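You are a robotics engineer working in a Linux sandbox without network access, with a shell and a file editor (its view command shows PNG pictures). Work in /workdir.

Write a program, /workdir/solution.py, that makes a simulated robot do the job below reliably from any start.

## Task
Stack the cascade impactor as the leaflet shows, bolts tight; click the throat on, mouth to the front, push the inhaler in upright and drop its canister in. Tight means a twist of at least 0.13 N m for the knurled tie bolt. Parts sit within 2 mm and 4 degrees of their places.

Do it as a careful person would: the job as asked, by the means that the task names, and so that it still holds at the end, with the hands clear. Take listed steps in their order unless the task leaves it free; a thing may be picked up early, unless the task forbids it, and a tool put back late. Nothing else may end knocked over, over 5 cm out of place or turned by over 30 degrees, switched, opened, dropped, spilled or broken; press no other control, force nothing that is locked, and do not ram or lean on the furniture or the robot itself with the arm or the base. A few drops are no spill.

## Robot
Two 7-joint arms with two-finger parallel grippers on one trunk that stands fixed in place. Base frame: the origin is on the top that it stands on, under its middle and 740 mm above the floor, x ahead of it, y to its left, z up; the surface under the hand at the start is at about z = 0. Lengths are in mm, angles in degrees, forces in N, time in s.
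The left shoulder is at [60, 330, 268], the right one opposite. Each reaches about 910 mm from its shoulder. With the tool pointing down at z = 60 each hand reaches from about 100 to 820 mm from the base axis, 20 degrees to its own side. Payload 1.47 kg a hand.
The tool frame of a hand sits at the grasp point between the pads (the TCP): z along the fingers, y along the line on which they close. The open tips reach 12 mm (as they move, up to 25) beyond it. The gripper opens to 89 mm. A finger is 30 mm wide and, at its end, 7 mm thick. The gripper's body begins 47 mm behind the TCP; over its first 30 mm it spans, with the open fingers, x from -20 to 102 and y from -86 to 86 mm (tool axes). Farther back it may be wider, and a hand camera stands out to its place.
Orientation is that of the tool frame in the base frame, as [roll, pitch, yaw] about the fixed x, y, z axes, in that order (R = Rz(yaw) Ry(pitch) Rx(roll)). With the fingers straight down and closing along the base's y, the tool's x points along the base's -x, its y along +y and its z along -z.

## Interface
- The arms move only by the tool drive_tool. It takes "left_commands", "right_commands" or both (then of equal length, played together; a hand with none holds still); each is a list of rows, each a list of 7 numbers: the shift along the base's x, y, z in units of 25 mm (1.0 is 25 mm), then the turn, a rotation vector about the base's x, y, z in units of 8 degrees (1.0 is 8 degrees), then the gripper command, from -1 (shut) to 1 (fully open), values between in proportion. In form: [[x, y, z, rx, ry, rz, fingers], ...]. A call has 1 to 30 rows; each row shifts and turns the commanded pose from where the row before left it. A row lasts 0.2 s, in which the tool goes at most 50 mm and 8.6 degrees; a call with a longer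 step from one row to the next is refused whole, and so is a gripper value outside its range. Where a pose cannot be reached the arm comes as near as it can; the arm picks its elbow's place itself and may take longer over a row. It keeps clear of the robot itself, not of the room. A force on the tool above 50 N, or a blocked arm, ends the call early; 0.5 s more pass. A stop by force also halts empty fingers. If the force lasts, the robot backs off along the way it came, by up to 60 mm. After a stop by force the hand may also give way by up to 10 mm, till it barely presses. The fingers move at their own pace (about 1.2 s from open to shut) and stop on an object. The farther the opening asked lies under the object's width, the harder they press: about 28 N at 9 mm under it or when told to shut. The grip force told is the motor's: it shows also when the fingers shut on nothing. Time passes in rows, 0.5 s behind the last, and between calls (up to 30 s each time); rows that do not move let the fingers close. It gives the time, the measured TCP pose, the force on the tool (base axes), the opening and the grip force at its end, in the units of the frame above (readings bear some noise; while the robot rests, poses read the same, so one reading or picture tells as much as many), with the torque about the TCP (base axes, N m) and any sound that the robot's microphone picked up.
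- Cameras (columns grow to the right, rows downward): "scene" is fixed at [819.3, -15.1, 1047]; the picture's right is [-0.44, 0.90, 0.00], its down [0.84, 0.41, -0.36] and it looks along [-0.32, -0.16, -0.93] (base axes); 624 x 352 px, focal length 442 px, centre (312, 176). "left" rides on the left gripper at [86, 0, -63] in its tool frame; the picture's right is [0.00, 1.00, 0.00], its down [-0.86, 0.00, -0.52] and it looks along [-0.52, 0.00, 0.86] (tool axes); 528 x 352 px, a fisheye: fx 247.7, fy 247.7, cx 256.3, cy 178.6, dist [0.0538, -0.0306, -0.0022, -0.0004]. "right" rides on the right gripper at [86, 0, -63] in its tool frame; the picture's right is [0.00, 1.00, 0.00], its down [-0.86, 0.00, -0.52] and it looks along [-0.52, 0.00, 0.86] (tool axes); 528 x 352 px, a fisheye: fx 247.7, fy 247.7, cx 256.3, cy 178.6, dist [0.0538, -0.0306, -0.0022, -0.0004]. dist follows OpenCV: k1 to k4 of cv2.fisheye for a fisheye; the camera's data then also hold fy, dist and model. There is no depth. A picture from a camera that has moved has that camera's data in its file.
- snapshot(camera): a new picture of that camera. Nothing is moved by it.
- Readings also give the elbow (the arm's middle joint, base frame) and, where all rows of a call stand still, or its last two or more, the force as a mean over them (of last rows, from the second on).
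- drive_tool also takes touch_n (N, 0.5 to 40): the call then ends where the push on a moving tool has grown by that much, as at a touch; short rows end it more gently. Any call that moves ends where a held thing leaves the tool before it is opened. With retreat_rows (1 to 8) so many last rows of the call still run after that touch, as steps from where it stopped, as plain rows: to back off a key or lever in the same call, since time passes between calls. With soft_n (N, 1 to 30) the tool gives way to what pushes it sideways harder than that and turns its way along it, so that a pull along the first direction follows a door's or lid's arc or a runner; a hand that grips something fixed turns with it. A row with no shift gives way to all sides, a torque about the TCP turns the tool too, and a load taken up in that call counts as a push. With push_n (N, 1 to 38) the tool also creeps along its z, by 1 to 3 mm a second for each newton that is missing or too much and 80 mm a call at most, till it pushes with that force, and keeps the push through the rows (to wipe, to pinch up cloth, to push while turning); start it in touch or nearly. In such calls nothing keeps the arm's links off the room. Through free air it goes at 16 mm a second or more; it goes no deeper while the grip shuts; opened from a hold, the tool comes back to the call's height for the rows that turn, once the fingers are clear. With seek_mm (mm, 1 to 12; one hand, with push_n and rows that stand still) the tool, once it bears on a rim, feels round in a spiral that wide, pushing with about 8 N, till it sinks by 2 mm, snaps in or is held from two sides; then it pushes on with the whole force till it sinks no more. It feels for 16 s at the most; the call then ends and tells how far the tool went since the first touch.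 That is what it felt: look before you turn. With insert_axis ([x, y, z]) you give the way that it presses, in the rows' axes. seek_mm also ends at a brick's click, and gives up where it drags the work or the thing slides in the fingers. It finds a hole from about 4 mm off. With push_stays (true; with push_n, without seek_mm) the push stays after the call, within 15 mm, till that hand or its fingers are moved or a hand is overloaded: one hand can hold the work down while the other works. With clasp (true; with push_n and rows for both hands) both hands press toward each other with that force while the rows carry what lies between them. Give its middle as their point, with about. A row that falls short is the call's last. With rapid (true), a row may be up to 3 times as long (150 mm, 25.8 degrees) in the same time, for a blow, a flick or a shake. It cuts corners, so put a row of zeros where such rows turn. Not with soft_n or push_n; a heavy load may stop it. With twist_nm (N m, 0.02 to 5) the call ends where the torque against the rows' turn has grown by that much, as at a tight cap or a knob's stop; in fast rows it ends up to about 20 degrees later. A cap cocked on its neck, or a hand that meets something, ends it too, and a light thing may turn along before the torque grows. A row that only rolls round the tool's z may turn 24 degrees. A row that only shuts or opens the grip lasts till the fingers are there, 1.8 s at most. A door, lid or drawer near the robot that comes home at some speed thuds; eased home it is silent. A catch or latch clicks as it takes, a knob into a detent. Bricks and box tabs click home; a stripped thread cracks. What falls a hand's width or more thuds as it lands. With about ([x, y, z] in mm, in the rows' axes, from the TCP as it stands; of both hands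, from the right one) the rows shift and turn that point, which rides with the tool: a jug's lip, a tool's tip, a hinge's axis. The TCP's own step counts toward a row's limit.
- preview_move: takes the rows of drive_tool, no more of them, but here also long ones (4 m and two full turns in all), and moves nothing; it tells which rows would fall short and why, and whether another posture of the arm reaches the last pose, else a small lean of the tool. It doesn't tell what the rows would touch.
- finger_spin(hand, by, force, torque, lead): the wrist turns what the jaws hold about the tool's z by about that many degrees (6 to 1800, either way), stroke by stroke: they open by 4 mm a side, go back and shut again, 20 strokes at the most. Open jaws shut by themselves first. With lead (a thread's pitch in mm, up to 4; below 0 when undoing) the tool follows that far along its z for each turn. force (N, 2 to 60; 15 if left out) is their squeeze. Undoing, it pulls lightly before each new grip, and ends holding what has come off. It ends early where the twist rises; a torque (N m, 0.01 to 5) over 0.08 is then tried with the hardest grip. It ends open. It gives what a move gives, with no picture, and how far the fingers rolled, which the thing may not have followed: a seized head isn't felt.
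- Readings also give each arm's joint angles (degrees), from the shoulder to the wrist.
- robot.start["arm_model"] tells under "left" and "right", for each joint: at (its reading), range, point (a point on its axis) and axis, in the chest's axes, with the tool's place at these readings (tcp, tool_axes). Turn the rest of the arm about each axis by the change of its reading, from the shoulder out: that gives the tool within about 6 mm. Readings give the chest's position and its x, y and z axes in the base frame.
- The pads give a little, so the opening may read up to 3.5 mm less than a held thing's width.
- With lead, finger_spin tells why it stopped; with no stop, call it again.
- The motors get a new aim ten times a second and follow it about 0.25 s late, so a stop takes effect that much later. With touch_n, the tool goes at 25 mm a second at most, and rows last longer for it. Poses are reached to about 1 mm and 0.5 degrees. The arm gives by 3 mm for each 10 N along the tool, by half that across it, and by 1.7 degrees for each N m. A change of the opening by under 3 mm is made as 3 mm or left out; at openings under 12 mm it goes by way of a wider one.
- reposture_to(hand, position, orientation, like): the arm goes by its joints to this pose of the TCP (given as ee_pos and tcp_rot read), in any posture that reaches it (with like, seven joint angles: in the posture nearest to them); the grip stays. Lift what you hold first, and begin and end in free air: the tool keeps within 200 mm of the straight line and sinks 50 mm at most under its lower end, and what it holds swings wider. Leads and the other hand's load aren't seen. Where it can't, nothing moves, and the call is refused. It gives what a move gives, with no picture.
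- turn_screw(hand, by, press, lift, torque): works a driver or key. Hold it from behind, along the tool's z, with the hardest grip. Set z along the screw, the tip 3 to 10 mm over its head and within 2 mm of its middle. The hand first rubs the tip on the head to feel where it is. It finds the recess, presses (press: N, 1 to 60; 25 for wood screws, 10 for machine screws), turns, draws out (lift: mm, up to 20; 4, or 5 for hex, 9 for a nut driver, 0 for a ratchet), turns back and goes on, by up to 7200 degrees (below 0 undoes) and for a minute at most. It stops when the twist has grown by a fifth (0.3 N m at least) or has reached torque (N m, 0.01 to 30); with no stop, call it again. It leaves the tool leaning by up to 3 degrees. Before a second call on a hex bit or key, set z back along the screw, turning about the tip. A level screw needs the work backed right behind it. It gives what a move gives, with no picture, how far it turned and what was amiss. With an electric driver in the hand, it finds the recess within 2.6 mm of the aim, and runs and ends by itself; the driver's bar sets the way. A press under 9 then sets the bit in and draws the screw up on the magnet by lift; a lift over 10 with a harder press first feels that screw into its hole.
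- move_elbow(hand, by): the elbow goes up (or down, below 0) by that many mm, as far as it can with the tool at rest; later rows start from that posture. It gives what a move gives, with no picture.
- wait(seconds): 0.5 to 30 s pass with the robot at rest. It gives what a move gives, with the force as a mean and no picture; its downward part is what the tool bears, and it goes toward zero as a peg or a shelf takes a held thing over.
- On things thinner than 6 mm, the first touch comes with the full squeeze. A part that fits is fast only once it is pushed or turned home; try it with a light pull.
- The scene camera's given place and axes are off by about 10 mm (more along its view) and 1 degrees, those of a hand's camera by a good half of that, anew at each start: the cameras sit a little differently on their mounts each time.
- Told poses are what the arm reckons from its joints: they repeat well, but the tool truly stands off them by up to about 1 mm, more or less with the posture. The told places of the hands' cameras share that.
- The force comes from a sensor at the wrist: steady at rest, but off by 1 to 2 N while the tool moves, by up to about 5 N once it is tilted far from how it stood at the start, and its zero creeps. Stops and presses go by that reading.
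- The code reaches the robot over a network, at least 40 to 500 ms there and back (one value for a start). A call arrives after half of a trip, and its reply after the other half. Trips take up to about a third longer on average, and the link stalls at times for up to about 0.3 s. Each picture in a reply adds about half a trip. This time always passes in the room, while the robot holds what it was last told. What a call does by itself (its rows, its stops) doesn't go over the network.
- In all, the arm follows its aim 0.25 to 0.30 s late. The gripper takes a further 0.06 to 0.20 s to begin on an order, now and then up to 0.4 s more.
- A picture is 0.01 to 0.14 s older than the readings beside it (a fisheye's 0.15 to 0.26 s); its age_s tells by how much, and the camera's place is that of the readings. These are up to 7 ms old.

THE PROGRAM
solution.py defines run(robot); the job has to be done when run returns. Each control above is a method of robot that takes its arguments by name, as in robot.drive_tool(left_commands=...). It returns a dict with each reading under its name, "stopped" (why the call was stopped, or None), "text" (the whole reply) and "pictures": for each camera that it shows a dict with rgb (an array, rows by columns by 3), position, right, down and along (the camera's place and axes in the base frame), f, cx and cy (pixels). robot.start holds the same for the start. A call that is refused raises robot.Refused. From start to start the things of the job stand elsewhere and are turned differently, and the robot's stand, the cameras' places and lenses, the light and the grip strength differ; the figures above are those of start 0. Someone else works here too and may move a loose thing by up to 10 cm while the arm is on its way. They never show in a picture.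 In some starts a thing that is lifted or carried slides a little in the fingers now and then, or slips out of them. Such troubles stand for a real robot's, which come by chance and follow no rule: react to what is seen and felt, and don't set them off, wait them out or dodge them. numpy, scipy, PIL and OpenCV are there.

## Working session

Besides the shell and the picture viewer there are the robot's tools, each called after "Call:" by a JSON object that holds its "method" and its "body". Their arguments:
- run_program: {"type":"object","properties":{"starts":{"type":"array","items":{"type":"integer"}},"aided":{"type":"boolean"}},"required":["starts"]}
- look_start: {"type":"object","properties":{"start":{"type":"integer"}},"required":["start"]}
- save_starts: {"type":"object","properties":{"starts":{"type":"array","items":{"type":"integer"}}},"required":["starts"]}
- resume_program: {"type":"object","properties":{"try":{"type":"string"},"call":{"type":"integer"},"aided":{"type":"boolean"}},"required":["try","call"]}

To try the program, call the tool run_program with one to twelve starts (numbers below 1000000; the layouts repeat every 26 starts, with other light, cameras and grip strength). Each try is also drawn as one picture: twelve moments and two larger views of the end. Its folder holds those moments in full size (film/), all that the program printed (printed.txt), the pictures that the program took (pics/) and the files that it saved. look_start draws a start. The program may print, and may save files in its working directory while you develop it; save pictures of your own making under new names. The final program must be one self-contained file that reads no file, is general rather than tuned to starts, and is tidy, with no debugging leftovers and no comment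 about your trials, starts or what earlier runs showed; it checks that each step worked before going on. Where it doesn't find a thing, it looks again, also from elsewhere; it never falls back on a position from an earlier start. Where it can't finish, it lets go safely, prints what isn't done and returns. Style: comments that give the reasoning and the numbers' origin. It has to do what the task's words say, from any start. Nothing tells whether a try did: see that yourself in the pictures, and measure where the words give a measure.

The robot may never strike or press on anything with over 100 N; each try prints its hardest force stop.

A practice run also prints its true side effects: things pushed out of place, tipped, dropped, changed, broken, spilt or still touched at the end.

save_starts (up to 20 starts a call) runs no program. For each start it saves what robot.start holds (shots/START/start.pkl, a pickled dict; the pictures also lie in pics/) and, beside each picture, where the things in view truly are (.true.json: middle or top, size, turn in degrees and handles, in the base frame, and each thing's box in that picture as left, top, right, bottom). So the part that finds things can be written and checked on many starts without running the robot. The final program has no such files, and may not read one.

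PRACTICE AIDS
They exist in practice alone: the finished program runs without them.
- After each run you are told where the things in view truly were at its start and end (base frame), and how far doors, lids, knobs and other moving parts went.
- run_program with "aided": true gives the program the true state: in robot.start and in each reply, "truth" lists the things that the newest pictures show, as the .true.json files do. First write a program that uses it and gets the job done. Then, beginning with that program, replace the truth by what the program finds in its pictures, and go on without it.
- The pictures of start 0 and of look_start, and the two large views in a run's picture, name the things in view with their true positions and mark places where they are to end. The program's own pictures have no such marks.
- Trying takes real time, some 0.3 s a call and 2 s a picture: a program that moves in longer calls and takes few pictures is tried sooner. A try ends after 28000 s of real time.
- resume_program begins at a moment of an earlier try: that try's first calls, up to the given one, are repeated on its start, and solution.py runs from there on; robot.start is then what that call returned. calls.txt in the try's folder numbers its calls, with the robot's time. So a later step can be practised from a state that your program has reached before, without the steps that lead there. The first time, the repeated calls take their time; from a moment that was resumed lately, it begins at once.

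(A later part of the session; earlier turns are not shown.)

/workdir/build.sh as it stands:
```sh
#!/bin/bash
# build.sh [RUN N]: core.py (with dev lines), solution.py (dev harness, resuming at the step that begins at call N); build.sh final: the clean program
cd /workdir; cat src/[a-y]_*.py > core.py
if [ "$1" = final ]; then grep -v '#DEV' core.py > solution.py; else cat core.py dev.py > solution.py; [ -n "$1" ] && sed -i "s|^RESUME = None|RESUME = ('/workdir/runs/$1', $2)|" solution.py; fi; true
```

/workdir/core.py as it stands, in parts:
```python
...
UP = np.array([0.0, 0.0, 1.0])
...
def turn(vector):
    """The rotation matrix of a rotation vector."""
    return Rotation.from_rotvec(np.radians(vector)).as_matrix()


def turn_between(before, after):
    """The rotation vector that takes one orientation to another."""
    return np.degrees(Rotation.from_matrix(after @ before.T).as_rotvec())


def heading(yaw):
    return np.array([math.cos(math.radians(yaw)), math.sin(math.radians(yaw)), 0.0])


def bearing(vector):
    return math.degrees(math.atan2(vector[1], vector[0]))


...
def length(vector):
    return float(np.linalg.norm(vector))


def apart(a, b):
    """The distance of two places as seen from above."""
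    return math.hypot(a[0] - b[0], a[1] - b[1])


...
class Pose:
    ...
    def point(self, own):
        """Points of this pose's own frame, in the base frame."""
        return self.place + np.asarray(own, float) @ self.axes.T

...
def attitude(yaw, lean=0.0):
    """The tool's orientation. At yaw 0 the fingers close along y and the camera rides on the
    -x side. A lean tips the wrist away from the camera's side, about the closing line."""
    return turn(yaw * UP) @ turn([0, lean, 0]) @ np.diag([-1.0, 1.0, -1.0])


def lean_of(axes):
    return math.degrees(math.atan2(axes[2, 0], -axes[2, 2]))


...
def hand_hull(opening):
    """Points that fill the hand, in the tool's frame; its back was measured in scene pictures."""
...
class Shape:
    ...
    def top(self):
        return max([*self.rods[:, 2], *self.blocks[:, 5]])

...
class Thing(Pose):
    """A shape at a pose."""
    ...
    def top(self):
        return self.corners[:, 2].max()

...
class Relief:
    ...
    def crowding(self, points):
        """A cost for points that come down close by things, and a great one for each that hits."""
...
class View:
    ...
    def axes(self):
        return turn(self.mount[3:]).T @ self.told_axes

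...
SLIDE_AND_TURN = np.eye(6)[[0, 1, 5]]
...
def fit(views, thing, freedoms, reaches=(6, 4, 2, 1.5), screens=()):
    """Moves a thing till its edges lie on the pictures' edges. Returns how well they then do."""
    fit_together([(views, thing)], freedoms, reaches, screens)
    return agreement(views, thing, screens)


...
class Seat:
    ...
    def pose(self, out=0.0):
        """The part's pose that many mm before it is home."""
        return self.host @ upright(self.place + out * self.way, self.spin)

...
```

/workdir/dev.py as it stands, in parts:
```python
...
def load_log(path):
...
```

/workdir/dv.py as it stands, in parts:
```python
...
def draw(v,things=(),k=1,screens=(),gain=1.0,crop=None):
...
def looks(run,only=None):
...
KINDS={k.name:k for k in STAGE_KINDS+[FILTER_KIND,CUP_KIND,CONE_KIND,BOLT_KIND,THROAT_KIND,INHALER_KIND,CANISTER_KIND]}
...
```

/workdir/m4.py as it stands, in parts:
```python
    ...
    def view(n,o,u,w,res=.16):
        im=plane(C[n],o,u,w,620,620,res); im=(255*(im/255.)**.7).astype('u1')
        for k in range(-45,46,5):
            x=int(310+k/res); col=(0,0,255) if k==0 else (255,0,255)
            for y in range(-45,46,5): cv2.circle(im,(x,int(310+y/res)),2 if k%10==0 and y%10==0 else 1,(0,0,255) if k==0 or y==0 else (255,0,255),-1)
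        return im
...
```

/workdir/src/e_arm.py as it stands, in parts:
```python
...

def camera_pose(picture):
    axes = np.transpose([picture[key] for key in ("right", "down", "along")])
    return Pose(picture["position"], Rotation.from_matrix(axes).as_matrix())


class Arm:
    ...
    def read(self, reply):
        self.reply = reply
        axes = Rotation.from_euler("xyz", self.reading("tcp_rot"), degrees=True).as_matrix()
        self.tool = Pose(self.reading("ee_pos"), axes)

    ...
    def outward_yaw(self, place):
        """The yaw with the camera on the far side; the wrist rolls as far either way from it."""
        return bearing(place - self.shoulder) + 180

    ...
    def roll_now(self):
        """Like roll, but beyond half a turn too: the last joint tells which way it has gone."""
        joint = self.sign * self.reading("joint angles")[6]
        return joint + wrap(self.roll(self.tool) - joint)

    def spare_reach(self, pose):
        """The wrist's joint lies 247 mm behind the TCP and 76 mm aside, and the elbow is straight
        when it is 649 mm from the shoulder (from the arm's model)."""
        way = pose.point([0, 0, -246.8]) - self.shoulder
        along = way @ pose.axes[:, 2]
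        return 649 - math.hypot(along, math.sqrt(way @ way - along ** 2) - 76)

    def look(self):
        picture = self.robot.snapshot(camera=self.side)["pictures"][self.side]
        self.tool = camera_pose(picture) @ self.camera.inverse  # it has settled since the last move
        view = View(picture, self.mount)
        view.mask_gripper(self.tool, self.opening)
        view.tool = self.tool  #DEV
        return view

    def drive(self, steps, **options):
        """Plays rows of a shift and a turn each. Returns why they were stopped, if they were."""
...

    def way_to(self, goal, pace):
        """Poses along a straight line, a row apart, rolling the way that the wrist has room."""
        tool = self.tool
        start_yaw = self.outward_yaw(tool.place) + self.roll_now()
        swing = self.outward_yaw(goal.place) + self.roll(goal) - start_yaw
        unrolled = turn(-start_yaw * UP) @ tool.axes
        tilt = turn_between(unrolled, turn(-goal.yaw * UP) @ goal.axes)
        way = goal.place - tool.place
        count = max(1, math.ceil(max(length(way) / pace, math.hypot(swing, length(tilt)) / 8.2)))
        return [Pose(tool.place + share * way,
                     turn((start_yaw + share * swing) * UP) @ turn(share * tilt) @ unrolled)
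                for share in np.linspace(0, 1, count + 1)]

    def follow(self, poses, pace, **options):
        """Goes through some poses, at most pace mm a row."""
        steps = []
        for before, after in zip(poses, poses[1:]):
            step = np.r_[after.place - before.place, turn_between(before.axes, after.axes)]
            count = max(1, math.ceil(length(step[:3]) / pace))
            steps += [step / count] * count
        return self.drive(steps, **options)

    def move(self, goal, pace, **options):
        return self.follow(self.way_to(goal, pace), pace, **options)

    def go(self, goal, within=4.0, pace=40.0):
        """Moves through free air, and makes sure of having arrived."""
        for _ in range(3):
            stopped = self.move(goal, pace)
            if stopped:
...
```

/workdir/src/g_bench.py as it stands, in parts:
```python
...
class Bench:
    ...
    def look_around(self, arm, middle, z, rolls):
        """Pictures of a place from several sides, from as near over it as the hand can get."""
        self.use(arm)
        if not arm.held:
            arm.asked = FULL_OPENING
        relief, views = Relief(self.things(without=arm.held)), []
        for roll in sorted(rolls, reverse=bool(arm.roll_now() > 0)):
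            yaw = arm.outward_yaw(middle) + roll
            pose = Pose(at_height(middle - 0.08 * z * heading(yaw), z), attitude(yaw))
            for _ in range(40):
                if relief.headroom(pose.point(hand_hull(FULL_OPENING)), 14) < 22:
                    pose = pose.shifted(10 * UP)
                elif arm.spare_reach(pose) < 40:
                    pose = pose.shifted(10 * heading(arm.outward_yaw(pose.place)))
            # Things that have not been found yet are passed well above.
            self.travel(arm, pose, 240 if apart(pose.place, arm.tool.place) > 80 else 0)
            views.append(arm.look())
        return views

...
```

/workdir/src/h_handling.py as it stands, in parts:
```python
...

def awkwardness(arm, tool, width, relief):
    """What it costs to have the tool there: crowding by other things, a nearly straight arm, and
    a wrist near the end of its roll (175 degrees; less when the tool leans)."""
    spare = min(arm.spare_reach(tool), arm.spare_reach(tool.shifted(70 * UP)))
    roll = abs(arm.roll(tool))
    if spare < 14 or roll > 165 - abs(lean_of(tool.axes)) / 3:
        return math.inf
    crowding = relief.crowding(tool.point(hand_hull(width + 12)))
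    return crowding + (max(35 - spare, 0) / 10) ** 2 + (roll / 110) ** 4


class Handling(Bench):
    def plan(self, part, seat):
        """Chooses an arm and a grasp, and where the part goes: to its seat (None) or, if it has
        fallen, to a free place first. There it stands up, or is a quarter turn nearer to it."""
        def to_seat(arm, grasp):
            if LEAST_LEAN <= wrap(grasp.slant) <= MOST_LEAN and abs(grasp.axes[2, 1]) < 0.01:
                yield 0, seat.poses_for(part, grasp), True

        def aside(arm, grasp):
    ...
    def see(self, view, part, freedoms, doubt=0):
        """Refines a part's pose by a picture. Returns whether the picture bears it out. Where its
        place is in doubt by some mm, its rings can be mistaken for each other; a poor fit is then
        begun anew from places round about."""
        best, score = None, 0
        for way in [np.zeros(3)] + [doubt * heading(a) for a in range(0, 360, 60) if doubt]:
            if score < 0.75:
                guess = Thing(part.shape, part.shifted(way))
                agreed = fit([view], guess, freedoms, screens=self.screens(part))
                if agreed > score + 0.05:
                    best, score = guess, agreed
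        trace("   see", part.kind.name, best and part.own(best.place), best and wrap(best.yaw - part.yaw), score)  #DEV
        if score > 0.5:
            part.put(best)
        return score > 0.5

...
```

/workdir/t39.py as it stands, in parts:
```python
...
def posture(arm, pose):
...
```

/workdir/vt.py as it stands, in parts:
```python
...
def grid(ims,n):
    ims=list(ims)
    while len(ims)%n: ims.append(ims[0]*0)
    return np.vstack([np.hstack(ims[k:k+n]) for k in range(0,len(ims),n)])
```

```bash
cd /workdir; cat src/i_* dev.py; cat t39.py; cat exp3.py
```

```text
# ---------------------------------------------------------------------------
# The job
# ---------------------------------------------------------------------------

# Heights over the table, found by touch.
CONE_LEVEL = FIRST_LEVEL + 6 * STAGE_RISE
EAR_TOP = CONE_LEVEL + 14
BOLT_REST = 49.0    # a bolt's tip, as it stands on the thread in its post
BOLT_DOWN = 43.0    # and once its head is on the ear; the pitch is 1 mm
THROAT_LEVEL = 147.3

# The cone's neck stands close by a bolt's head: at this height of the TCP and this opening the
# fingers roll round the head and clear the neck by about 2 mm.
SPIN_HEIGHT = 181.3
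SPIN_OPENING = 27.5
TIGHT = 0.13  # N m, as the task asks


class Job(Handling):
    def steps(self):
        """The leaflet's steps, in its order."""
        yield "find the parts", self.survey
        for number, stage in enumerate(self.stages):
            level, name = FIRST_LEVEL + number * STAGE_RISE, stage.kind.name
            if number:
                yield f"put a cup under the {name}", lambda: self.stack_up(self.next_cup(), level)
            else:
                yield "put the filter on the base", lambda: self.stack_up(self.filter, level)
            yield f"stack the {name}", lambda: self.stack_up(stage, level)
        yield "put the cone on", lambda: self.stack_up(self.cone, CONE_LEVEL)
        yield "put the bolts in", self.put_bolts_in
        yield "tighten the bolts", self.tighten_bolts
        yield "click the throat on", self.fit_throat
        yield "push the inhaler in", self.fit_inhaler
        yield "drop the canister in", self.fit_canister
        yield "take the hands away", self.clear_hands

    def next_cup(self):
        """The cups are all alike; they are taken from right to left."""
        return min((cup for cup in self.cups if cup in self.loose), key=lambda cup: cup.place[1])

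    def stack_up(self, part, level):
        def insert(arm, seat):
            # The arm drifts by half a millimetre as it comes down, so the aim is mended on the way.
            stopped = any(arm.move(seat.pose(out) @ arm.grip.inverse, pace=1.5, touch_n=4)
                          for out in (4.5, 1.5))
            short = seat.short_of(part) if stopped else self.feel_home(arm, seat, 4)
            # A part that stays on the seat's rim stands 2.5 to 3 mm high.
            return short < 1.2 or short < 4.5 and self.settle(arm, seat, 5) < 1.5

        # The lowest parts are lined up from above the posts.
        self.install(part, Seat(self.stack, level * UP, max(22, 60 - level), 8), insert)
        if part is self.cone:  # the plays of the stages add up, so it is kept track of by itself
            part.axes = turn(wrap(part.yaw - self.stack.yaw, 180) * UP) @ self.stack.axes
            self.fittings.append(part)
        else:
            self.stack.shape += part.shape.body.moved(z=level)

    def put_bolts_in(self):
        for bolt, side in zip(sorted(self.bolts, key=lambda bolt: -length(bolt.place)), (-1, 1)):
            self.put_bolt_in(bolt, side)

    def put_bolt_in(self, bolt, side):
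        def insert(arm, seat):
            # Through the cone's ear first; then toward the post, and the loose cone goes along.
            arm.shift(-18 * UP, pace=2, touch_n=2)
            if seat.short_of(bolt) > ear - 8:
                return False
            over_post = self.stack.point([0, side * POST_Y, BOLT_REST + 12])
            arm.shift(over_post - bolt.place, pace=5, touch_n=5)
            return self.feel_home(arm, seat, 3, beyond=6) < 8 and self.settle(arm, seat, 3) < 4.5

        ear = EAR_TOP - BOLT_REST
        place = [0, side * POST_Y, BOLT_REST - CONE_LEVEL]
        self.install(bolt, Seat(self.cone, place, ear + 11, ear + 5, facing=-90 * side), insert)
        self.fittings.append(bolt)

    def see_head(self, bolt):
        """Measures where a bolt's head is, and returns the arm, which is then over it. Pictures
        from opposite sides give its middle free of the camera's errors. The fingers stand on
        either side of it, neither toward the cone's neck."""
        arm = self.use(self.nearest_arm(self.stack.place))
        arm.asked, height = SPIN_OPENING, SPIN_HEIGHT + 32
        for _ in range(3):
            outward, views = arm.outward_yaw(bolt.place), []
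            roll = np.clip((self.stack.yaw + 90 - outward) % 180, 25, 155)
            for yaw in (outward + roll - 180, outward + roll):
                self.travel(arm, Pose(at_height(bolt.place, height), attitude(yaw)))
                views.append(arm.look())
            self.see_stack(views)
            heads = [Thing(BOLT_HEAD, upright(at_height(bolt.place, z)))
                     for z in (BOLT_DOWN, BOLT_REST)]
            scores = [fit(views, head, SHIFT, (6, 4, 3, 2, 1.5)) for head in heads]
            trace("   head", self.stack.own(heads[np.argmax(scores)].place), max(scores), roll)  #DEV
            if max(scores) > 0.5:
                bolt.put(heads[np.argmax(scores)])
                return arm
            self.find_stack(arm)
        raise Trouble("a bolt's head was not found")

    def reach_round(self, arm, bolt):
        """Lowers the open fingers round the head that they stand over."""
        goal = Pose(at_height(bolt.place, SPIN_HEIGHT), attitude(arm.tool.yaw))
        for _ in range(3):
            arm.go(goal.shifted(18 * UP), within=0.6)
            if not arm.move(goal, pace=4, touch_n=4):
                return
        raise Trouble("the fingers do not get round a bolt's head")

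    def wind_back(self, arm):
        """Opens, and rolls anticlockwise to where the wrist has room for a stroke."""
        arm.set_opening(SPIN_OPENING)
        angle = 135 - arm.roll_now()
        count = max(1, math.ceil(abs(angle) / 22.5))
        righting = turn_between(arm.tool.axes, attitude(arm.tool.yaw))
        rise = SPIN_HEIGHT - arm.tool.place[2]
        arm.drive([[0, 0, rise, *righting]] + [[0, 0, 0, 0, 0, angle / count]] * count)

    def leave(self, arm):
        arm.set_opening(SPIN_OPENING)
        arm.shift(25 * UP, pace=12)

    def spin(self, arm, angle):
        """Turns the head in strokes. The grip is light, so that the head can sink in it, and the
        hand gives way sideways, so that it doesn't drag the base about."""
        while True:
            stroke = min(angle, arm.roll_now() + 135)
            count = math.ceil(stroke / 22.5)
            arm.asked = BOLT_KIND.width - 4.8
            rows = [np.zeros(6)] * 2 + [[0, 0, 0, 0, 0, -stroke / count]] * count
            angle -= stroke
            if arm.drive(rows, twist_nm=0.12, soft_n=2) or angle < 20:
                return
            self.wind_back(arm)

    def run_down(self, bolt):
        """Spins a bolt down till its head is just short of the ear. One that went on alone would
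        lever the cone up on the other side, and lift the other bolt off its thread."""
        for _ in range(4):
            arm = self.see_head(bolt)
            if bolt.place[2] < BOLT_DOWN + 2:
                return
            # While it stands on the thread, its height is known better than the pictures tell.
            height = BOLT_REST if bolt.place[2] > BOLT_REST - 1.5 else bolt.place[2]
            self.reach_round(arm, bolt)
            self.spin(arm, 360 * (height - BOLT_DOWN - 0.5))
            self.leave(arm)
        raise Trouble("a bolt does not take its thread")

    def tighten(self, bolt, wanted):
        """Turns on with the hardest grip till the head bears that twist, and returns what it has
        borne. The twist is read twice at rest: while the bolt still gives, it dies away there."""
        arm = self.see_head(bolt)
        self.reach_round(arm, bolt)
        borne = 0
        for stroke in range(8):
            self.wind_back(arm)
            zero = np.mean([arm.twist() for _ in range(3)])
            arm.asked = 0
            arm.stand(3, soft_n=2)
            seen = []  #DEV
            # The twist comes and goes with the head's eight flats, so readings are taken in threes.
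            for angle in (15, 15, 15, 45, 15, 15, 90, 15, 15):
                arm.drive([[0, 0, 0, 0, 0, -5]] * (angle // 5))
                twist = arm.twist() - zero
                seen.append(twist)  #DEV
                if twist > max(borne, min(wanted, TIGHT)):
                    borne = max(borne, min(twist, arm.twist() - zero))
                if borne >= wanted:
                    break
            trace("   twists", np.array(seen), borne, arm.reading("force"), float(arm.reading("grip_force")))  #DEV
            # The fingers slip on the head at about 0.2 N m; weak ones may not get that far.
            if borne >= wanted or borne > TIGHT and stroke > 4:
                break
        self.leave(arm)
        return borne

    def tighten_bolts(self):
        """By turns, so that the cone stays level; the last round shows that both still hold."""
        for bolt in self.bolts:
            self.run_down(bolt)
        for wanted in (0.07, 0.17, 0.17):
            borne = [self.tighten(bolt, wanted) for bolt in self.bolts]
        print("The bolts bear", " and ".join(f"{twist:.2f}" for twist in borne), "N m.")
        if min(borne) < TIGHT:
            raise Trouble("a bolt does not get tight")

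    def fit_throat(self):
        def insert(arm, seat):
            # Its bore narrows 9 mm short of home. The catch takes at about 20 N.
            if self.feel_home(arm, seat, 4) > 14 or self.settle(arm, seat, 5, rows=12) > 6:
                return False
            for force in (10, 18, 23, 28):
                arm.stand(8, push_n=force, soft_n=2, insert_axis=seat.inward.tolist())
                trace("   pushed", force, seat.short_of(arm.held), arm.reading("force"))  #DEV
                if arm.heard:
                    return True
            return False

        self.install(self.throat, Seat(self.cone, (THROAT_LEVEL - CONE_LEVEL) * UP, 26, 20), insert)
        self.fittings.append(self.throat)

    def fit_inhaler(self):
        def insert(arm, seat):
            # It slides in easily; over 4 N at this height would tip the stack.
            return self.settle(arm, seat, 3, rows=25) < 3

        # The play in the throat's mouth lets it sag by 3 degrees.
        sag = Pose([0.2, 0, -0.6], turn([0, 3, 0]))
        seat = Seat(self.throat, [49.8, 0, 23.4], 26, 18, way=[1, 0, 0], sag=sag)
        self.install(self.inhaler, seat, insert)
        self.fittings.append(self.inhaler)

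    def fit_canister(self):
        def insert(arm, seat):
            # It is let go 3 mm over its seat, before the fingers meet the inhaler's rim.
            short = self.feel_home(arm, seat, 3, beyond=-3)
            if 38 < short < 46 and self.settle(arm, seat, 2, rows=3) < 38:
                short = self.feel_home(arm, seat, 3, beyond=-3)
            return short < 15

        self.install(self.canister, Seat(self.inhaler, 15 * UP, 51, 46), insert)
        self.fittings.append(self.canister)

    def clear_hands(self):
        for arm in self.arms:
            self.park(arm)


def run(robot):
    job = Job(robot)
    steps = job.steps()
    for name, step in steps:
        trace("STEP", name)  #DEV
        try:
            step()
        except (Trouble, robot.Refused) as trouble:
            DEV["over"] = True; trace("TROUBLE", _tb.format_exc()); steps = ()  #DEV
            print(f"Stopped: {trouble}.")
            print("Not done:", "; ".join([name] + [later for later, _ in steps]))
            job.let_go_safely()
            return
    print("The impactor is assembled.")


# ---- development harness (not part of the final program) ----
import pickle as _pickle, os as _os, time as _time, glob as _glob, traceback as _tb
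np.set_printoptions(precision=2, suppress=True, linewidth=170)


def trace(*a):
    line = " ".join(("%.2f" % x if isinstance(x, float) else str(x)) for x in a)
    line = "[%d %.0f] " % (REC.n, REC.last["clock"]) + line
    if REC.robot is None:
        print(line)
    else:
        with open("trace.txt", "a") as f:
            f.write(line + "\n")


def _pack(reply):
    r = dict(reply)
    r["pictures"] = {c: {**p, "rgb": cv2.imencode(".png", p["rgb"])[1]} for c, p in (reply.get("pictures") or {}).items()}
    return r


def _unpack(reply):
    r = dict(reply)
    r["pictures"] = {c: {**p, "rgb": cv2.imdecode(p["rgb"], cv2.IMREAD_COLOR)} for c, p in reply["pictures"].items()}
    return r


def load_log(path):
    out = []
    with open(path, "rb") as f:
        while True:
            try:
                out.append(_pickle.load(f))
            except (EOFError, _pickle.UnpicklingError):
                return out


def _append(path, item):
    with open(path, "ab") as f:
        _pickle.dump(item, f)


class EndOfLog(BaseException):
    pass


class Recorder:
    """Logs all calls. With a robot, `played` is only copied; without one it is played from call `n` on."""

    def __init__(self, robot, played=None, path="log.pkl", n=0):
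        self.robot, self.played, self.n, self.path = robot, played or [], n, path
        self.Refused = robot.Refused if robot else ValueError
        self.start = _unpack(self.played[0][2]) if played else robot.start
        self.last = self.start
        for entry in self.played[:n + 1]:
            self.last = {**self.last, **entry[2]}
            if path:
                _append(path, entry)
        if not played:
            _append(path, ("start", {}, _pack(self.start)))

    def __getattr__(self, name):
        def call(**args):
            self.n += 1
            if self.robot is None:
                if self.n >= len(self.played):
                    raise EndOfLog()
                was, old, reply = self.played[self.n]
                if was != name or [k for k in old if "commands" in k] != [k for k in args if "commands" in k]:
                    print("REPLAY DIFFERS at", self.n, was, list(old), name, list(args))
                    raise EndOfLog()
                reply = _unpack(reply)
            else:
                try:
                    reply = getattr(self.robot, name)(**args)
                except self.Refused as e:
                    trace("REFUSED", name, str(e)[:300])
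                    _append(self.path, (name, args, _pack({**self.last, "pictures": {}, "stopped": "refused"})))
                    raise
                _append(self.path, (name, args, _pack(reply)))
            self.last = {**self.last, **reply}
            return reply
        return call


def _P(p):
    return p.place.copy(), p.axes.copy()


def _parts(J):
    return [*J.stages, J.cone, J.throat, J.inhaler, *J.bolts, J.canister, J.filter, *J.cups]


def get_state(J):
    parts = _parts(J)
    return dict(parts=[(_P(p), p.found, p.finder and p.finder.side, p in J.loose, p.standing) for p in parts],
                fittings=[parts.index(p) for p in J.fittings], boards=[_P(b) for b in J.boards],
                stack=J.stack and _P(J.stack), leaflet=J.leaflet and _P(J.leaflet), stands=[(s.shape is SLEEVE, _P(s)) for s in J.stands],
                arms=[({k: v for k, v in a.reply.items() if k not in ("pictures", "truth", "arm_model")}, _P(a.tool), a.asked, a.mount.copy(), a.grey) for a in J.arms])


def stack_shape(stages_done):
    shape = BASE
    for k in range(stages_done):
        shape += (STAGE + (CUP if k else FILTER)).body.moved(z=FIRST_LEVEL + k * STAGE_RISE)
    return shape


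def set_state(J, st):
    parts = _parts(J)
    for p, (pose, found, finder, loose, *standing) in zip(parts, st["parts"]):
        p.put(Pose(*pose)); p.found = found; p.finder = finder and J.arms[finder == "right"]; p.standing = all(standing)
        if not loose:
            J.loose.remove(p)
    J.fittings = [parts[i] for i in st["fittings"]]
    J.boards = [Thing(BOARD, Pose(*b)) for b in st["boards"]]
    done = sum(p not in J.loose for p in J.stages)
    J.stack = Thing(stack_shape(done), Pose(*st["stack"]))
    if sum(p not in J.loose for p in J.cups + [J.filter]) > done:
        J.stack.shape += CUP.body.moved(z=FIRST_LEVEL + done * STAGE_RISE)
    J.leaflet = st.get("leaflet") and Thing(LEAFLET, Pose(*st["leaflet"]))
    J.stands = [Thing(SLEEVE if sleeve else SOCKET, Pose(*pose)) for sleeve, pose in st.get("stands", [])]
    for a, (reply, tool, asked, mount, grey) in zip(J.arms, st["arms"]):
        a.reply, a.tool, a.asked, a.grey = reply, Pose(*tool), asked, grey
        a.mount[:] = mount


_run, _steps, _look, _drive = run, Job.steps, Arm.look, Arm.drive
RESUME = None
DEV = dict(job=None, step=None, pend=[], skip=0, state=None, out=".")


def _flush():
    J = DEV["job"]
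    for d, arm in DEV["pend"]:
        parts = _parts(J)
        d.update(parts=[(p.kind.name, _P(p), p in J.loose) for p in parts], held=parts.index(arm.held) if arm.held else None,
                 stack=J.stack and _P(J.stack), mount=arm.mount.copy(), state=d.pop("state"))
        if DEV["out"]:
            _append(DEV["out"] + "/looks.pkl", d)
    DEV["pend"].clear()


def _dev_steps(self):
    DEV["job"] = self
    if DEV["state"]:
        set_state(self, DEV["state"])
    for index, (name, step) in enumerate(_steps(self)):
        if index >= DEV["skip"]:
            _flush()
            DEV["step"] = name
            if DEV["out"] and not DEV.get("over"):
                _append(DEV["out"] + "/states.pkl", (REC.n, index, name, get_state(self)))
            yield name, step


def _dev_look(self):
    _flush()
    view = _look(self)
    DEV["pend"].append((dict(n=REC.n, side=self.side, tool=_P(self.tool), opening=self.opening, step=DEV["step"], state=get_state(DEV["job"])), self))
    return view


def _dev_drive(self, *a, **k):
    _flush()
    return _drive(self, *a, **k)


Job.steps, Arm.look, Arm.drive = _dev_steps, _dev_look, _dev_drive


def resume_from(folder, n):
    _, DEV["skip"], _, DEV["state"] = [s for s in load_log(folder + "/states.pkl") if s[0] == n][0]


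def run(robot):
    global REC
    t = _time.time()
    if RESUME:
        resume_from(*RESUME)
        REC = Recorder(robot, load_log(RESUME[0] + "/log.pkl")[:RESUME[1] + 1], n=RESUME[1])
    else:
        REC = Recorder(robot)
    try:
        _run(REC)
    finally:
        _flush()
        print("calls", REC.n, "real", round(_time.time() - t), "cpu", round(_time.process_time()))
exec(open('dv.py').read())
def posture(arm, pose):
    z = pose.axes[:, 2]
    wrist = back = pose.point([0, 0, -246.8]) - arm.shoulder
    aside = wrist - (wrist @ z) * z
    for _ in range(4):
        wrist = back - 76 * aside / length(aside)
        span = length(wrist)
        at_wrist = math.acos(np.clip((span ** 2 + 351.2 ** 2 - 297.7 ** 2) / (2 * span * 351.2), -1, 1))
        pitch = math.asin(wrist[2] / span) - at_wrist - math.radians(12.75)
        ahead = heading(bearing(wrist))
        forearm = math.cos(pitch) * ahead + math.sin(pitch) * UP
        aside = forearm - (forearm @ z) * z
    below = math.sin(pitch) * ahead - math.cos(pitch) * UP
    j5 = math.degrees(math.atan2(z @ np.cross(forearm, below), z @ below))
    j6 = math.degrees(math.acos(forearm @ z))
    j7 = bearing(aside @ pose.axes)
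    return span, j5, j6, j7
if __name__=='__main__':
  print(load_log('runs/035_start107/log.pkl')[0][2]['arm_model']['right'])
  for run,ns in (('035_start107',(36,39,46,64,76,102,141,152,181)),('035_start108',(65,75)),('035_start109',(60,330,400,666,677,695))):
    J=job_of(run); L=load_log(f'runs/{run}/log.pkl')
    for n in ns:
        while L[n][0]!='drive_tool': n-=1
        arm=J.arms['right_commands' in L[n][1]]; arm.read(L[n][2])
        print(run,n,arm.side,'lean %.0f roll %.0f'%(lean_of(arm.tool.axes),arm.roll(arm.tool)),arm.reading('joint angles').round(),np.array(posture(arm,arm.tool)).round(),round(649-arm.spare_reach(arm.tool)))


_job_run = _run
def _truth(reply, name, place):
    T = [t for t in reply.get("truth") or [] if name.split()[0] in t["name"]]
    return min(T, key=lambda t: apart(t["centre"], place)) if T else None


def _tumble(J, part, tilt, widths=None):
    places = {arm: J.free_places(arm, part) for arm in J.arms}
    def goals(arm, grasp):
        for lean in wrap(grasp.slant + np.arange(0, 360, 90)):
            if LEAST_LEAN <= lean <= MOST_LEAN and (not widths or grasp.width in widths):
                rest = Thing(part.shape, Pose(np.zeros(3), attitude(0, lean) @ grasp.axes.T))
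                rest.place = -at_height(rest.middle, rest.corners[:, 2].min())
                if abs(rest.tilt - tilt) < 8:
                    yield ((lean - 15) / 20) ** 2, (place @ rest for place in places[arm]), False
    choice = J.choose(part, part.fallen_grasps(), goals)
    if not choice:
        raise Trouble("no plan")
    return choice[:3]


def _run(robot):
    key = round(robot.start["right_ee_pos"][0])
    if key not in (449, 425):
        return _job_run(robot)
    J = Job(robot); DEV["job"] = J; DEV["step"] = "find the parts"
    J.survey()
    _append("states.pkl", (REC.n, 0, "start", get_state(J))); _append("states.pkl", (REC.n, 1, "after", get_state(J)))
    see = J.see
    def lenient(view, part, freedoms, doubt=0):
        before = Pose(part.place, part.axes)
        see(view, part, freedoms, doubt)
        if length(before.place - part.place) > 6:
            part.put(before)
        return True
    J.see = lenient
    if key == 449:
        todo = [(J.stages[1], (90, 180, -1, -1)), (J.cups[0], (90, 180, -1, -1)), (J.filter, (90, 180)), (J.cone, (90, 180, -1, -1))]
    else:
        todo = [(J.canister, (90, 180, -1, -1)), (J.inhaler, (90, 180, -1, -1)), (J.throat, (90, 180, -1)), (J.bolts[0], (90,))]
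    for part, tilts in todo:
        for tilt in tilts:
            DEV["step"] = "tumble"
            trace("TUMBLE", part.kind.name, tilt)
            try:
                if tilt < 0:
                    arm, grasp, goal = J.plan(part, Seat(J.stack, 500 * UP + [2000, 0, 0], 1, 1))
                else:
                    arm, grasp, goal = _tumble(J, part, tilt)
                if not J.take(arm, part, grasp):
                    trace("NOT TAKEN"); break
                J.set_down(arm, goal)
                part.standing = part.tilt < 5
                DEV["step"] = "pictures %s %d" % (part.kind.name, round(part.tilt))
                arm.look()
                if not part.standing:
                    J.look_around(arm, at_height(part.middle, 0), 250, (-100, 0, 100))
                J.look_around(arm, at_height(part.middle, 0), part.top + 50, (-100, 0, 100) if not part.standing else (0,))
                t = _truth(REC.last, part.kind.name, part.middle)
                trace("truth", t and (t["centre"], t["yaw"], t["tilt"], t["foot_top_z"]), "believed", part.middle, part.yaw, part.tilt)
                if t and (apart(t["centre"], part.middle) > 10 or abs(t["tilt"] - part.tilt) > 25):
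                    part.put(part.shifted(at_height(t["centre"] - part.middle, 0)))
                    if abs(t["tilt"] - part.tilt) > 25:
                        break
            except (Trouble, Lost, robot.Refused) as e:
                trace("TROUBLE", _tb.format_exc())
                for arm in J.arms:
                    if arm.held:
                        J.let_go_safely()
                break
```

```bash
cd /workdir; python3 t39.py 2>&1 | cut -c1-220 | tail -22; cat dv.py; cat t40.py; cat rp.py
```

```text
{'at': [-39.53, -17.76, 24.29, 120.03, 7.41, 76.35, 161.95], 'range': [[-175.0, 175.0], [-116.0, 118.0], [-175.0, 175.0], [-3.0, 181.0], [-175.0, 175.0], [-95.0, 178.0], [-175.0, 175.0]], 'point': [[60.0, -330.0, 0.0], [
035_start107 36 right lean -30 roll -3 [-7. 36. -7. 87.  5. 88. -0.] [552.   1.  87.  -2.] 552
035_start107 38 right lean -30 roll -4 [-7. 38. -6. 89.  5. 83.  0.] [544.   2.  83.  -3.] 544
035_start107 46 right lean 60 roll 57 [   2.   23.    8.  140.   88.   56. -159.] [343.  89.  58. 159.] 304
035_start107 63 right lean -20 roll 54 [  7.  19.  38. 117. -28.  66. -29.] [439. -16.  62.  37.] 437
035_start107 76 right lean 70 roll -68 [ 76.  36. -11. 126. -74.  68. 159.] [ 410.  -78.   73. -160.] 380
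035_start107 102 right lean 60 roll 57 [  15.   23.   -5.  140.   90.   60. -160.] [343.  89.  58. 160.] 304
035_start107 139 left lean -20 roll 65 [ 31.  44. -25.  78.  34.  77.  42.] [572. -18.  72.  51.] 570
035_start107 152 left lean 71 roll 11 [  24.   21.   26.  169. -160.   81.  174.] [ 200.  155.   77. -177.] 189
035_start107 181 left lean 60 roll 12 [  36.   10.   13.  165. -159.   56.  176.] [218. 158.  55. 178.] 199
035_start108 63 left lean -30 roll 38 [ 27.  47. -10.  66.  21.  95.  25.] [604. -15.  93.  29.] 603
035_start108 75 left lean 60 roll -9 [ 60.  46. -17. 145. -17. -72.  10.] [ 333. -164.   42. -174.] 301
035_start109 60 right lean 0 roll 1 [ 70. -16. -87. 142. -24.  42.  17.] [330.  -0.  39.   1.] 330
035_start109 330 left lean 6 roll -29 [ 34.  44.  17.  64.  -9.  69. -25.] [608.  -3.  68. -31.] 608
035_start109 400 right lean 0 roll 72 [  9.  11.  12. 109.  -2.  61. -70.] [477.   0.  61.  72.] 477
035_start109 665 right lean 12 roll 145 [  23.   52.   22.   61.  -10.   79. -141.] [613.   7.  78. 149.] 612
035_start109 677 right lean 12 roll 159 [   5.   38.   23.   68.   -8.   88. -154.] [599.   4.  87. 162.] 599
035_start109 695 right lean 9 roll -21 [ 35.  14. -13.  97.   0.  62.  21.] [520.  -4.  62. -24.] 520
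# offline helpers
exec(open('/workdir/core.py').read())

exec(open('/workdir/dev.py').read())
import vt, json, sys, time
def views_of(path):
    """[(side, view, tool, opening, n)]"""
    L=load_log(path); last=_unpack(L[0][2]); M={'left':np.zeros(6),'right':np.zeros(6)}; out=[]
    for n,(name,args,r) in enumerate(L):
        r=_unpack(r); last={**last,**r}
        if name=='snapshot' and args['camera']!='scene':
            s=args['camera']; v=View(r['pictures'][s],M[s])
            v.tool=Pose(last[s+'_ee_pos'],Rotation.from_euler('xyz',last[s+'_tcp_rot'],degrees=True).as_matrix()); v.opening=last[s+'_opening']
            v.mask_gripper(v.tool,v.opening); v.side=s; v.n=n; out.append(v)
    return _unpack(L[0][2]),out
def draw(v,things=(),k=1,screens=(),gain=1.0,crop=None):
    im=cv2.resize(np.clip(v.rgb[:,:,::-1]*gain,0,255).astype('u1'),None,fx=k,fy=k,interpolation=cv2.INTER_CUBIC)
    for t in things:
        P,_=t.edges_for(v,screens)
        for q in v.pixels(P): cv2.circle(im,(int((q[0]+.5)*k),int((q[1]+.5)*k)),0 if k<3 else 1,(255,0,255),-1)
    if crop is not None:
        c=v.pixels(np.array(crop[0],float))*k; w,h=crop[1:]
        im=cv2.getRectSubPix(im,(w,h),(float(c[0]),float(c[1])))
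    return im
def truth_of(s):
    T={}
    for c in ('scene','left','right'):
        for t in json.load(open(f'/workdir/shots/{s%26}/pics/000_{c}.true.json'))['things']: T[(t['name'],tuple(t['centre']))]=t
    return list(T.values())
def true_base(s):
    b=[t for t in truth_of(s) if 'base' in t['name']][0]
    return Thing(BASE,upright(at_height(np.array(b['centre'])+11*heading(b['yaw']-90),0),b['yaw']-90))
SURV=(0,6,11,17,28,39,50,77)
import pickle
def looks(run,only=None):
    out={}; L=load_log(f'/workdir/runs/{run}/log.pkl'); D=load_log(f'/workdir/runs/{run}/looks.pkl')
    for d in D:
        if only and d['n'] not in only: continue
        pic=_unpack(L[d['n']][2])['pictures'][d['side']]
        mount=[e for e in D if e['side']==d['side']][-1]['mount']
        v=View(pic,mount); v.tool=Pose(*d['tool']); v.opening=d['opening']; v.mask_gripper(v.tool,v.opening)
        v.state=d.get('state'); v.n=d['n']; v.side=d['side']; v.step=d['step']; v.held=d['held']; v.stack=Pose(*d['stack']) if d['stack'] else None
        v.parts=[(n,Pose(*p),l) for n,p,l in d['parts']]; v.pose={n:p for n,p,l in v.parts}
        out[v.n]=v
    return out
KINDS={k.name:k for k in STAGE_KINDS+[FILTER_KIND,CUP_KIND,CONE_KIND,BOLT_KIND,THROAT_KIND,INHALER_KIND,CANISTER_KIND]}
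def things_of(v):
    T=[thing_at(BOLT if n=='bolt' else KINDS[n].shape,p) for n,p,l in v.parts if p.place.any() and (l or not n.endswith(('stage','cup','filter')))]
    return T+([thing_at(stack_shape(sum(not l for n,p,l in v.parts[:6])),v.stack)] if v.stack else [])
def thing_at(shape,pose):
    return Thing(shape,pose)
def fit_sizes(make,q,groups,fixed=(),reaches=(4,3,3,2,2,1.5,1.5,1.5),screens=lambda v:()):
    q=np.array(q,float); T=[thing_at(make(q),p) for _,p,_ in groups]
    for it,reach in enumerate(reaches):
        sh=make(q); rows=[]; want=[]; nq=len(q); N=nq+6*len(T); alt=[make(q+0.02*e) for e in np.eye(nq)]
        for k,((views,_,fr),t) in enumerate(zip(groups,T)):
            t.shape=sh
            for v in views:
                P,off,pull=v.misses(t,reach,screens(v)); ok=np.isfinite(off); P,off,pull=P[ok],off[ok],pull[ok]
                if not len(P): continue
                R=np.zeros((len(P),N))
                R[:,nq+6*k:nq+6*k+len(fr)]=np.hstack([pull,np.radians(np.cross(P-t.place,pull))])@fr.T
                for j in range(nq):
                    Q=t.point(alt[j].seen_from(t.own(v.eye))[0])
                    i=np.linalg.norm(P[:,None]-Q[None],axis=2).argmin(1); D=(Q[i]-P); D[np.linalg.norm(D,axis=1)>0.1]=0
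                    R[:,j]=np.sum(D*pull,1)/0.02
                rows.append(R); want.append(off)
        R=np.vstack(rows); w=np.concatenate(want); x=np.zeros(N); reg=0.1*np.eye(N)
        for j in fixed: reg[j,j]=1e5
        for _ in range(10):
            W=R.T/(1+((w-R@x)/(0.25*reach))**2); x=np.linalg.solve(W@R+reg,W@w)
        q+=x[:nq]
        for k,((views,_,fr),t) in enumerate(zip(groups,T)):
            m=x[nq+6*k:nq+6*k+len(fr)]@fr; t.place=t.place+m[:3]; t.axes=turn(m[3:])@t.axes
    print(q, np.median(abs(w)).round(2))
    for (views,p,_),t in zip(groups,T):
        t.shape=make(q); print([v.n for v in views],p.own(t.place),round(t.yaw-p.yaw,1),np.array([agreement([v],t,screens(v)) for v in views]))
    return q,T
def survey_group(r,name,fr):
    L=looks(r); v=[v for v in L.values() if v.step!='find the parts'][0]; p=v.pose[name]
    return ([w for w in L.values() if w.step=='find the parts' and apart(w.tool.place,p.place)<160 and w.tool.place[2]>200],p,fr)
def job_of(run):
    global REC
    REC=Recorder(None,load_log(f'runs/{run}/log.pkl'),None,0); DEV['out']=None
    J=Job(REC); DEV['job']=J; return J
def fingers(q):
    x0,x1,y0,y1,z=q
    return sum((line((x1-1,s*y0,z),(x0+1,s*y0,z),2)+line((x1,s*(y0+.5),z),(x1,s*(y1-.5),z),1)+line((x0,s*y0,z-2),(x0,s*y0,z-30),2)+line((x1,s*y1,z-2),(x1,s*y1,z-10),2) for s in (-1,1)),rod(0.1,0,0.1))
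exec(open('t39.py').read().split("\nif __name__")[0])
J=job_of('035_start107'); arm=J.arms[0]
for z in (25,170):
 for d in (350,450,550,650):
  for lean in (-40,-30,40,50,60,70):
    place=at_height(arm.shoulder+[d,0,0],z)
    print(z,d,lean,' | '.join('%3.0f %3.0f %4.0f'%tuple(np.array(posture(arm,Pose(place,attitude(180+r,lean))))[[0,2,3]]) for r in (0,30,45,60,75,90,120,150)))
# pictures of a run with the believed poses drawn in:  [W= H= G=] rp.py RUN n1,n2 zoom ztool|full [nomarks]
exec(open('dv.py').read())
import os
want=[int(x) for x in sys.argv[2].split(',')]; K=float(sys.argv[3]); full=sys.argv[4]=='full'; E=os.environ.get
ims=[]
for n,v in looks(sys.argv[1],want).items():
    T=[t for t in things_of(v) if full or apart(t.place,v.tool.place)<130]
    im=draw(v,T if len(sys.argv)<=5 else (),K,screens=T,crop=None if full else (v.tool.point([0,0,float(sys.argv[4])]),int(E('W',400)),int(E('H',500))),gain=float(E('G',1.2)))
    cv2.putText(im,str(n),(5,20),0,.7,(255,255,255),2); ims.append(im)
cv2.imwrite('v/a.png',vt.grid(ims,min(2 if full else 4,len(ims))))
```

View /workdir/start0/pics/000_scene.png

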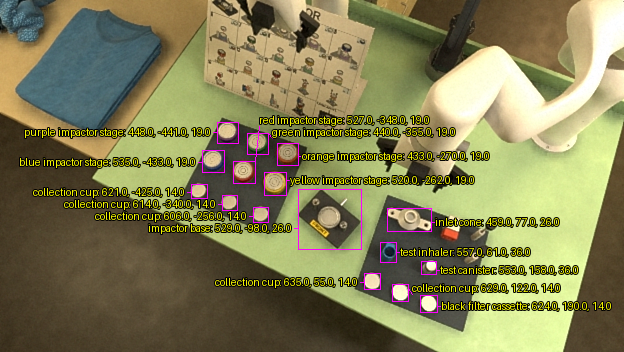

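```bash
cd /workdir; cp -r src /tmp/src_035; python3 - <<'EOF'
import re
def sub(path, old, new):
    s=open(path).read(); assert s.count(old)==1,(path,old,s.count(old)); open(path,'w').write(s.replace(old,new))
s=open('src/e_arm.py').read()
a=s.index('    def spare_reach'); b=s.index('    def look(self)')
s=s[:a]+'''    def posture(self, pose):
        """The span from the shoulder to the wrist, and how far the wrist is bent and rolled, with
        the elbow on top. In the arm's model the wrist's joint lies 247 mm behind the TCP and 76 mm
        aside, and the forearm's axis runs 12.75 degrees under the line from the elbow to it."""
        behind, along = pose.point([0, 0, -246.8]) - self.shoulder, pose.axes[:, 2]
        aside = behind - (behind @ along) * along
        for _ in range(4):
            wrist = behind - 76 * aside / length(aside)
            span = length(wrist)
            cosine = (span ** 2 + FOREARM ** 2 - UPPER_ARM ** 2) / (2 * span * FOREARM)
            pitch = math.asin(wrist[2] / span) - math.acos(min(cosine, 1)) - math.radians(12.75)
            forearm = math.cos(pitch) * heading(bearing(wrist)) + math.sin(pitch) * UP
            aside = forearm - (forearm @ along) * along
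        return span, math.degrees(math.acos(forearm @ along)), bearing(aside @ pose.axes)

'''+s[b:]
a=s.index('    def way_to'); b=s.index('    def move(self')
s=s[:a]+'''    def way_to(self, goal, pace):
        """Poses along a straight line, a row apart, rolling the way that the wrist has room. It
        has little while the tool leans far, so the tool is righted for the way."""
        def stop(pose, roll):
            yaw = self.outward_yaw(pose.place) + roll
            return np.r_[pose.place, yaw, turn_between(attitude(0), turn(-yaw * UP) @ pose.axes)]

        def stop_at(pose):
            return stop(pose, self.roll(pose))

        stops = [stop(self.tool, self.roll_now()), stop_at(goal)]
        if length(stops[1] - stops[0]) > 40:
            stops[1:1] = [np.r_[end[:4], end[4:] * 25 / max(length(end[4:]), 25)] for end in stops]
        way = stops[:1]
        for start, end in zip(stops, stops[1:]):
            count = math.ceil(max(length((end - start)[:3]) / pace, length((end - start)[3:]) / 8))
            way.extend(np.linspace(start, end, count + 1)[1:])
        return [Pose(step[:3], turn(step[3] * UP) @ turn(step[4:]) @ attitude(0)) for step in way]

    def follow(self, poses, pace, **options):
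        """Goes through some poses, at most pace mm a row."""
        steps = []
        for before, after in zip(poses, poses[1:]):
            step = np.r_[after.place - before.place, turn_between(before.axes, after.axes)]
            count = math.ceil(max(length(step[:3]) / pace, length(step[3:]) / 8.5, 1))
            steps += [step / count] * count
        return self.drive(steps or np.zeros((1, 6)), **options)

'''+s[b:]
s=s.replace('''        def stop_at(pose):
            return stop(pose, self.roll(pose))

''','').replace('stop_at(goal)','stop(goal, self.roll(goal))')
s=s.replace('''def camera_pose(picture):''','''UPPER_ARM, FOREARM = 297.7, 351.2  # from the arm's model


def camera_pose(picture):''')
open('src/e_arm.py','w').write(s)
s=open('src/h_handling.py').read()
a=s.index('def awkwardness'); b=s.index('class Handling')
s=s[:a]+'''def awkwardness(arm, tool, width, relief):
    """What it costs to have the tool there and on its way there: crowding by other things, an arm
    that is nearly straight or folded, and a wrist that is nearly straight or at the end of its
    roll (175 degrees)."""
    lean = lean_of(tool.axes)
    righted = Pose(tool.place + 70 * UP, attitude(tool.yaw, np.clip(lean, -25, 25)))
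    spans, bends, rolls = np.abs([arm.posture(pose) for pose in (tool, righted)]).T
    spare, span, bend, roll = UPPER_ARM + FOREARM - max(spans), min(spans), min(bends), max(rolls)
    if spare < 14 or span < 190 or bend < 15 or roll > 164:
        return math.inf
    wants = np.maximum([(35 - spare) / 10, (280 - span) / 20, (35 - bend) / 5, (roll / 110) ** 2], 0)
    return relief.crowding(tool.point(hand_hull(width + 12))) + wants @ wants


'''+s[b:]
open('src/h_handling.py','w').write(s)
sub('src/g_bench.py','elif arm.spare_reach(pose) < 40:','elif arm.posture(pose)[0] > UPPER_ARM + FOREARM - 40:')
sub('src/h_handling.py','''        best, score = None, 0
        for way''','''        best, score, sight = None, 0, part.middle - view.eye
        if -sight[2] < 0.3 * length(sight):  # so flat a view tells only where it is sideways
            freedoms = np.array([[*heading(bearing(sight) + 90), 0, 0, 0]])
        for way''')
EOF
./build.sh; cat replay.py; cat t38.py; python3 st.py 035_start109
```

```text
# replay.py RUN [N]: the present code on a run's log, from the step that begins at call N
exec(open('dv.py').read())
n=int(sys.argv[2]) if len(sys.argv)>2 else 0; DEV['out']=None
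if n: resume_from(f'runs/{sys.argv[1]}',n)
REC=Recorder(None,load_log(f'runs/{sys.argv[1]}/log.pkl'),None,n)
try: _run(REC)
except EndOfLog: print('end',REC.n)
exec(open('dv.py').read())
for run in '024_start2 024_start6 024_start11 025_start0 026_start0 027_start0 029_start0 031_start101 031_start103 033_start101 035_start109'.split():
    try: D=[d['n'] for d in load_log(f'runs/{run}/looks.pkl') if 'inhaler' in d['step'] or 'canister' in d['step']]
    except Exception as e: continue
    if not D: continue
    for n,v in looks(run,D).items():
        th=Thing(THROAT,v.pose['throat']); inh=Thing(INHALER,v.pose['inhaler'])
        if inh.place[2]<100 or apart(v.tool.place,inh.place)>60 or (v.held is not None and v.parts[v.held][0]=='inhaler'): continue
        can=Thing(CANISTER,v.pose['canister'])
        th0=Pose(th.place,th.axes)
        s1=fit([v],th,SLIDE_AND_TURN,(3,2,1.5),[inh,can])
        fr=np.array([[1,0,0,0,0,0],[0,1,0,0,0,0],[0,0,0,*th.axes[:,0]]])
        s2=fit([v],inh,fr,(4,3,2,1.5),[th,can])
        print(run,n,'held' if v.held is not None else '    ',v.step[:9],'toolyaw %4.0f'%wrap(v.tool.yaw-th.yaw),'%.2f %.2f'%(s1,s2),'throat moved',th0.own(th.place)[:2],round(wrap(th.yaw-th0.yaw),1),'y at foot, rim',th.own(inh.point([[0,0,12],[0,0,56]]))[:,1],'vs old throat',th0.own(inh.point([[0,0,12],[0,0,56]]))[:,1])
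[(0, 'find the parts'), (35, 'er on the base'), (57, 'e purple stage'), (81, 'the blue stage'), (101, 'the blue stage'), (121, 'he green stage'), (140, 'he green stage'), (161, 'e yellow stage'), (182, 'e yellow stage'), (202, 'e orange stage'), (224, 'e orange stage'), (245, ' the red stage'), (265, ' the red stage'), (287, 'ut the cone on'), (309, 't the bolts in'), (352, 'hten the bolts'), (638, ' the throat on'), (660, 'the inhaler in'), (680, 'he canister in'), (698, 'the hands away')]
```

```bash
cd /workdir; python3 - <<'EOF'
def sub(path, old, new):
    s=open(path).read(); assert s.count(old)==1,(path,old,s.count(old)); open(path,'w').write(s.replace(old,new))
sub('src/e_arm.py','if length(stops[1] - stops[0]) > 40:','if math.hypot(apart(*stops), stops[1][3] - stops[0][3]) > 20:')
EOF
./build.sh; cat > t41.py <<'EOF'
exec(open('dv.py').read())
run=sys.argv[1]; want=[int(x) for x in sys.argv[2].split(',')] if len(sys.argv)>2 else None
if not want:
    for d in load_log(f'runs/{run}/looks.pkl'):
        if d['step'].startswith('pict'): print(d['n'],d['side'],d['step'],d['tool'][0].round(),'|',end=' ')
else:
    ims=[]
    for n,v in looks(run,want).items():
        name=' '.join(v.step.split()[1:-1]) if v.step.startswith('pict') else sys.argv[3]
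        T=[Thing(KINDS[nm].shape,p) for nm,p,l in v.parts if nm==name]
        t=min(T,key=lambda t:apart(t.middle,v.tool.place))
        k=float(_os.environ.get('S',300))/(2.3*t.shape.radius*v.focal[0]/length(t.middle-v.eye))
        if _os.environ.get('FIT'): print(n,fit([v],t,SLIDE_AND_TURN))
        S=int(_os.environ.get('S',300))
        im=draw(v,[t] if _os.environ.get('M') else (),k,crop=(t.middle,S,S),gain=1.1); cv2.putText(im,str(n),(5,20),0,.6,(255,255,255),2); ims.append(im)
    cv2.imwrite('v/a.png',vt.grid(ims,min(int(_os.environ.get('C',4)),len(ims))))
EOF
python3 t41.py 035_start107; echo; python3 t41.py 035_start108
```

```text
49 right pictures blue stage 90 [420. -95.  89.] | 51 right pictures blue stage 90 [406. -66. 250.] | 53 right pictures blue stage 90 [436. -68. 249.] | 55 right pictures blue stage 90 [428. -99. 249.] | 57 right pictures blue stage 90 [423. -87. 103.] | 60 right pictures blue stage 90 [426. -75. 104.] | 62 right pictures blue stage 90 [415. -74. 104.] | 79 right pictures blue stage 180 [415. -47.  55.] | 81 right pictures blue stage 180 [430. -68. 249.] | 83 right pictures blue stage 180 [435. -38. 249.] | 85 right pictures blue stage 180 [405. -36. 250.] | 87 right pictures blue stage 180 [416. -47.  71.] | 89 right pictures blue stage 180 [424. -46.  71.] | 91 right pictures blue stage 180 [423. -56.  71.] | 105 right pictures blue stage 90 [419. -95.  85.] | 107 right pictures blue stage 90 [407. -66. 250.] | 109 right pictures blue stage 90 [437. -69. 250.] | 111 right pictures blue stage 90 [428. -98. 250.] | 113 right pictures blue stage 90 [423. -88. 104.] | 115 right pictures blue stage 90 [428. -76. 104.] | 117 right pictures blue stage 90 [414. -74. 104.] | 135 right pictures blue stage 0 [415. -47.  53.] | 137 right pictures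 blue stage 0 [425. -46.  71.] | 155 left pictures cup 90 [340.  82.  69.] | 158 left pictures cup 90 [370.  87. 249.] | 160 left pictures cup 90 [375.  58. 251.] | 162 left pictures cup 90 [345.  56. 250.] | 164 left pictures cup 90 [354.  66.  86.] | 166 left pictures cup 90 [364.  65.  86.] | 168 left pictures cup 90 [363.  74.  86.] | 184 left pictures cup 180 [347.  77.  49.] | 186 left pictures cup 180 [369.  87. 250.] | 188 left pictures cup 180 [376.  57. 250.] | 190 left pictures cup 180 [345.  57. 250.] | 192 left pictures cup 180 [356.  67.  62.] | 195 left pictures cup 180 [363.  67.  62.] | 197 left pictures cup 180 [362.  74.  72.] | 213 left pictures cup 90 [340.  82.  69.] | 216 left pictures cup 90 [370.  86. 251.] | 219 left pictures cup 90 [375.  58. 250.] | 
78 left pictures inhaler 90 [377. -62.  79.] | 81 left pictures inhaler 90 [372. -89. 249.] | 105 left pictures throat 90 [312. 120.  99.] | 
```

```bash
cd /workdir; python3 t41.py 035_start107 51,57,60,62,81,87,89,91,158,164,166,168,186,192,195,197
```

```text
(no output)
```

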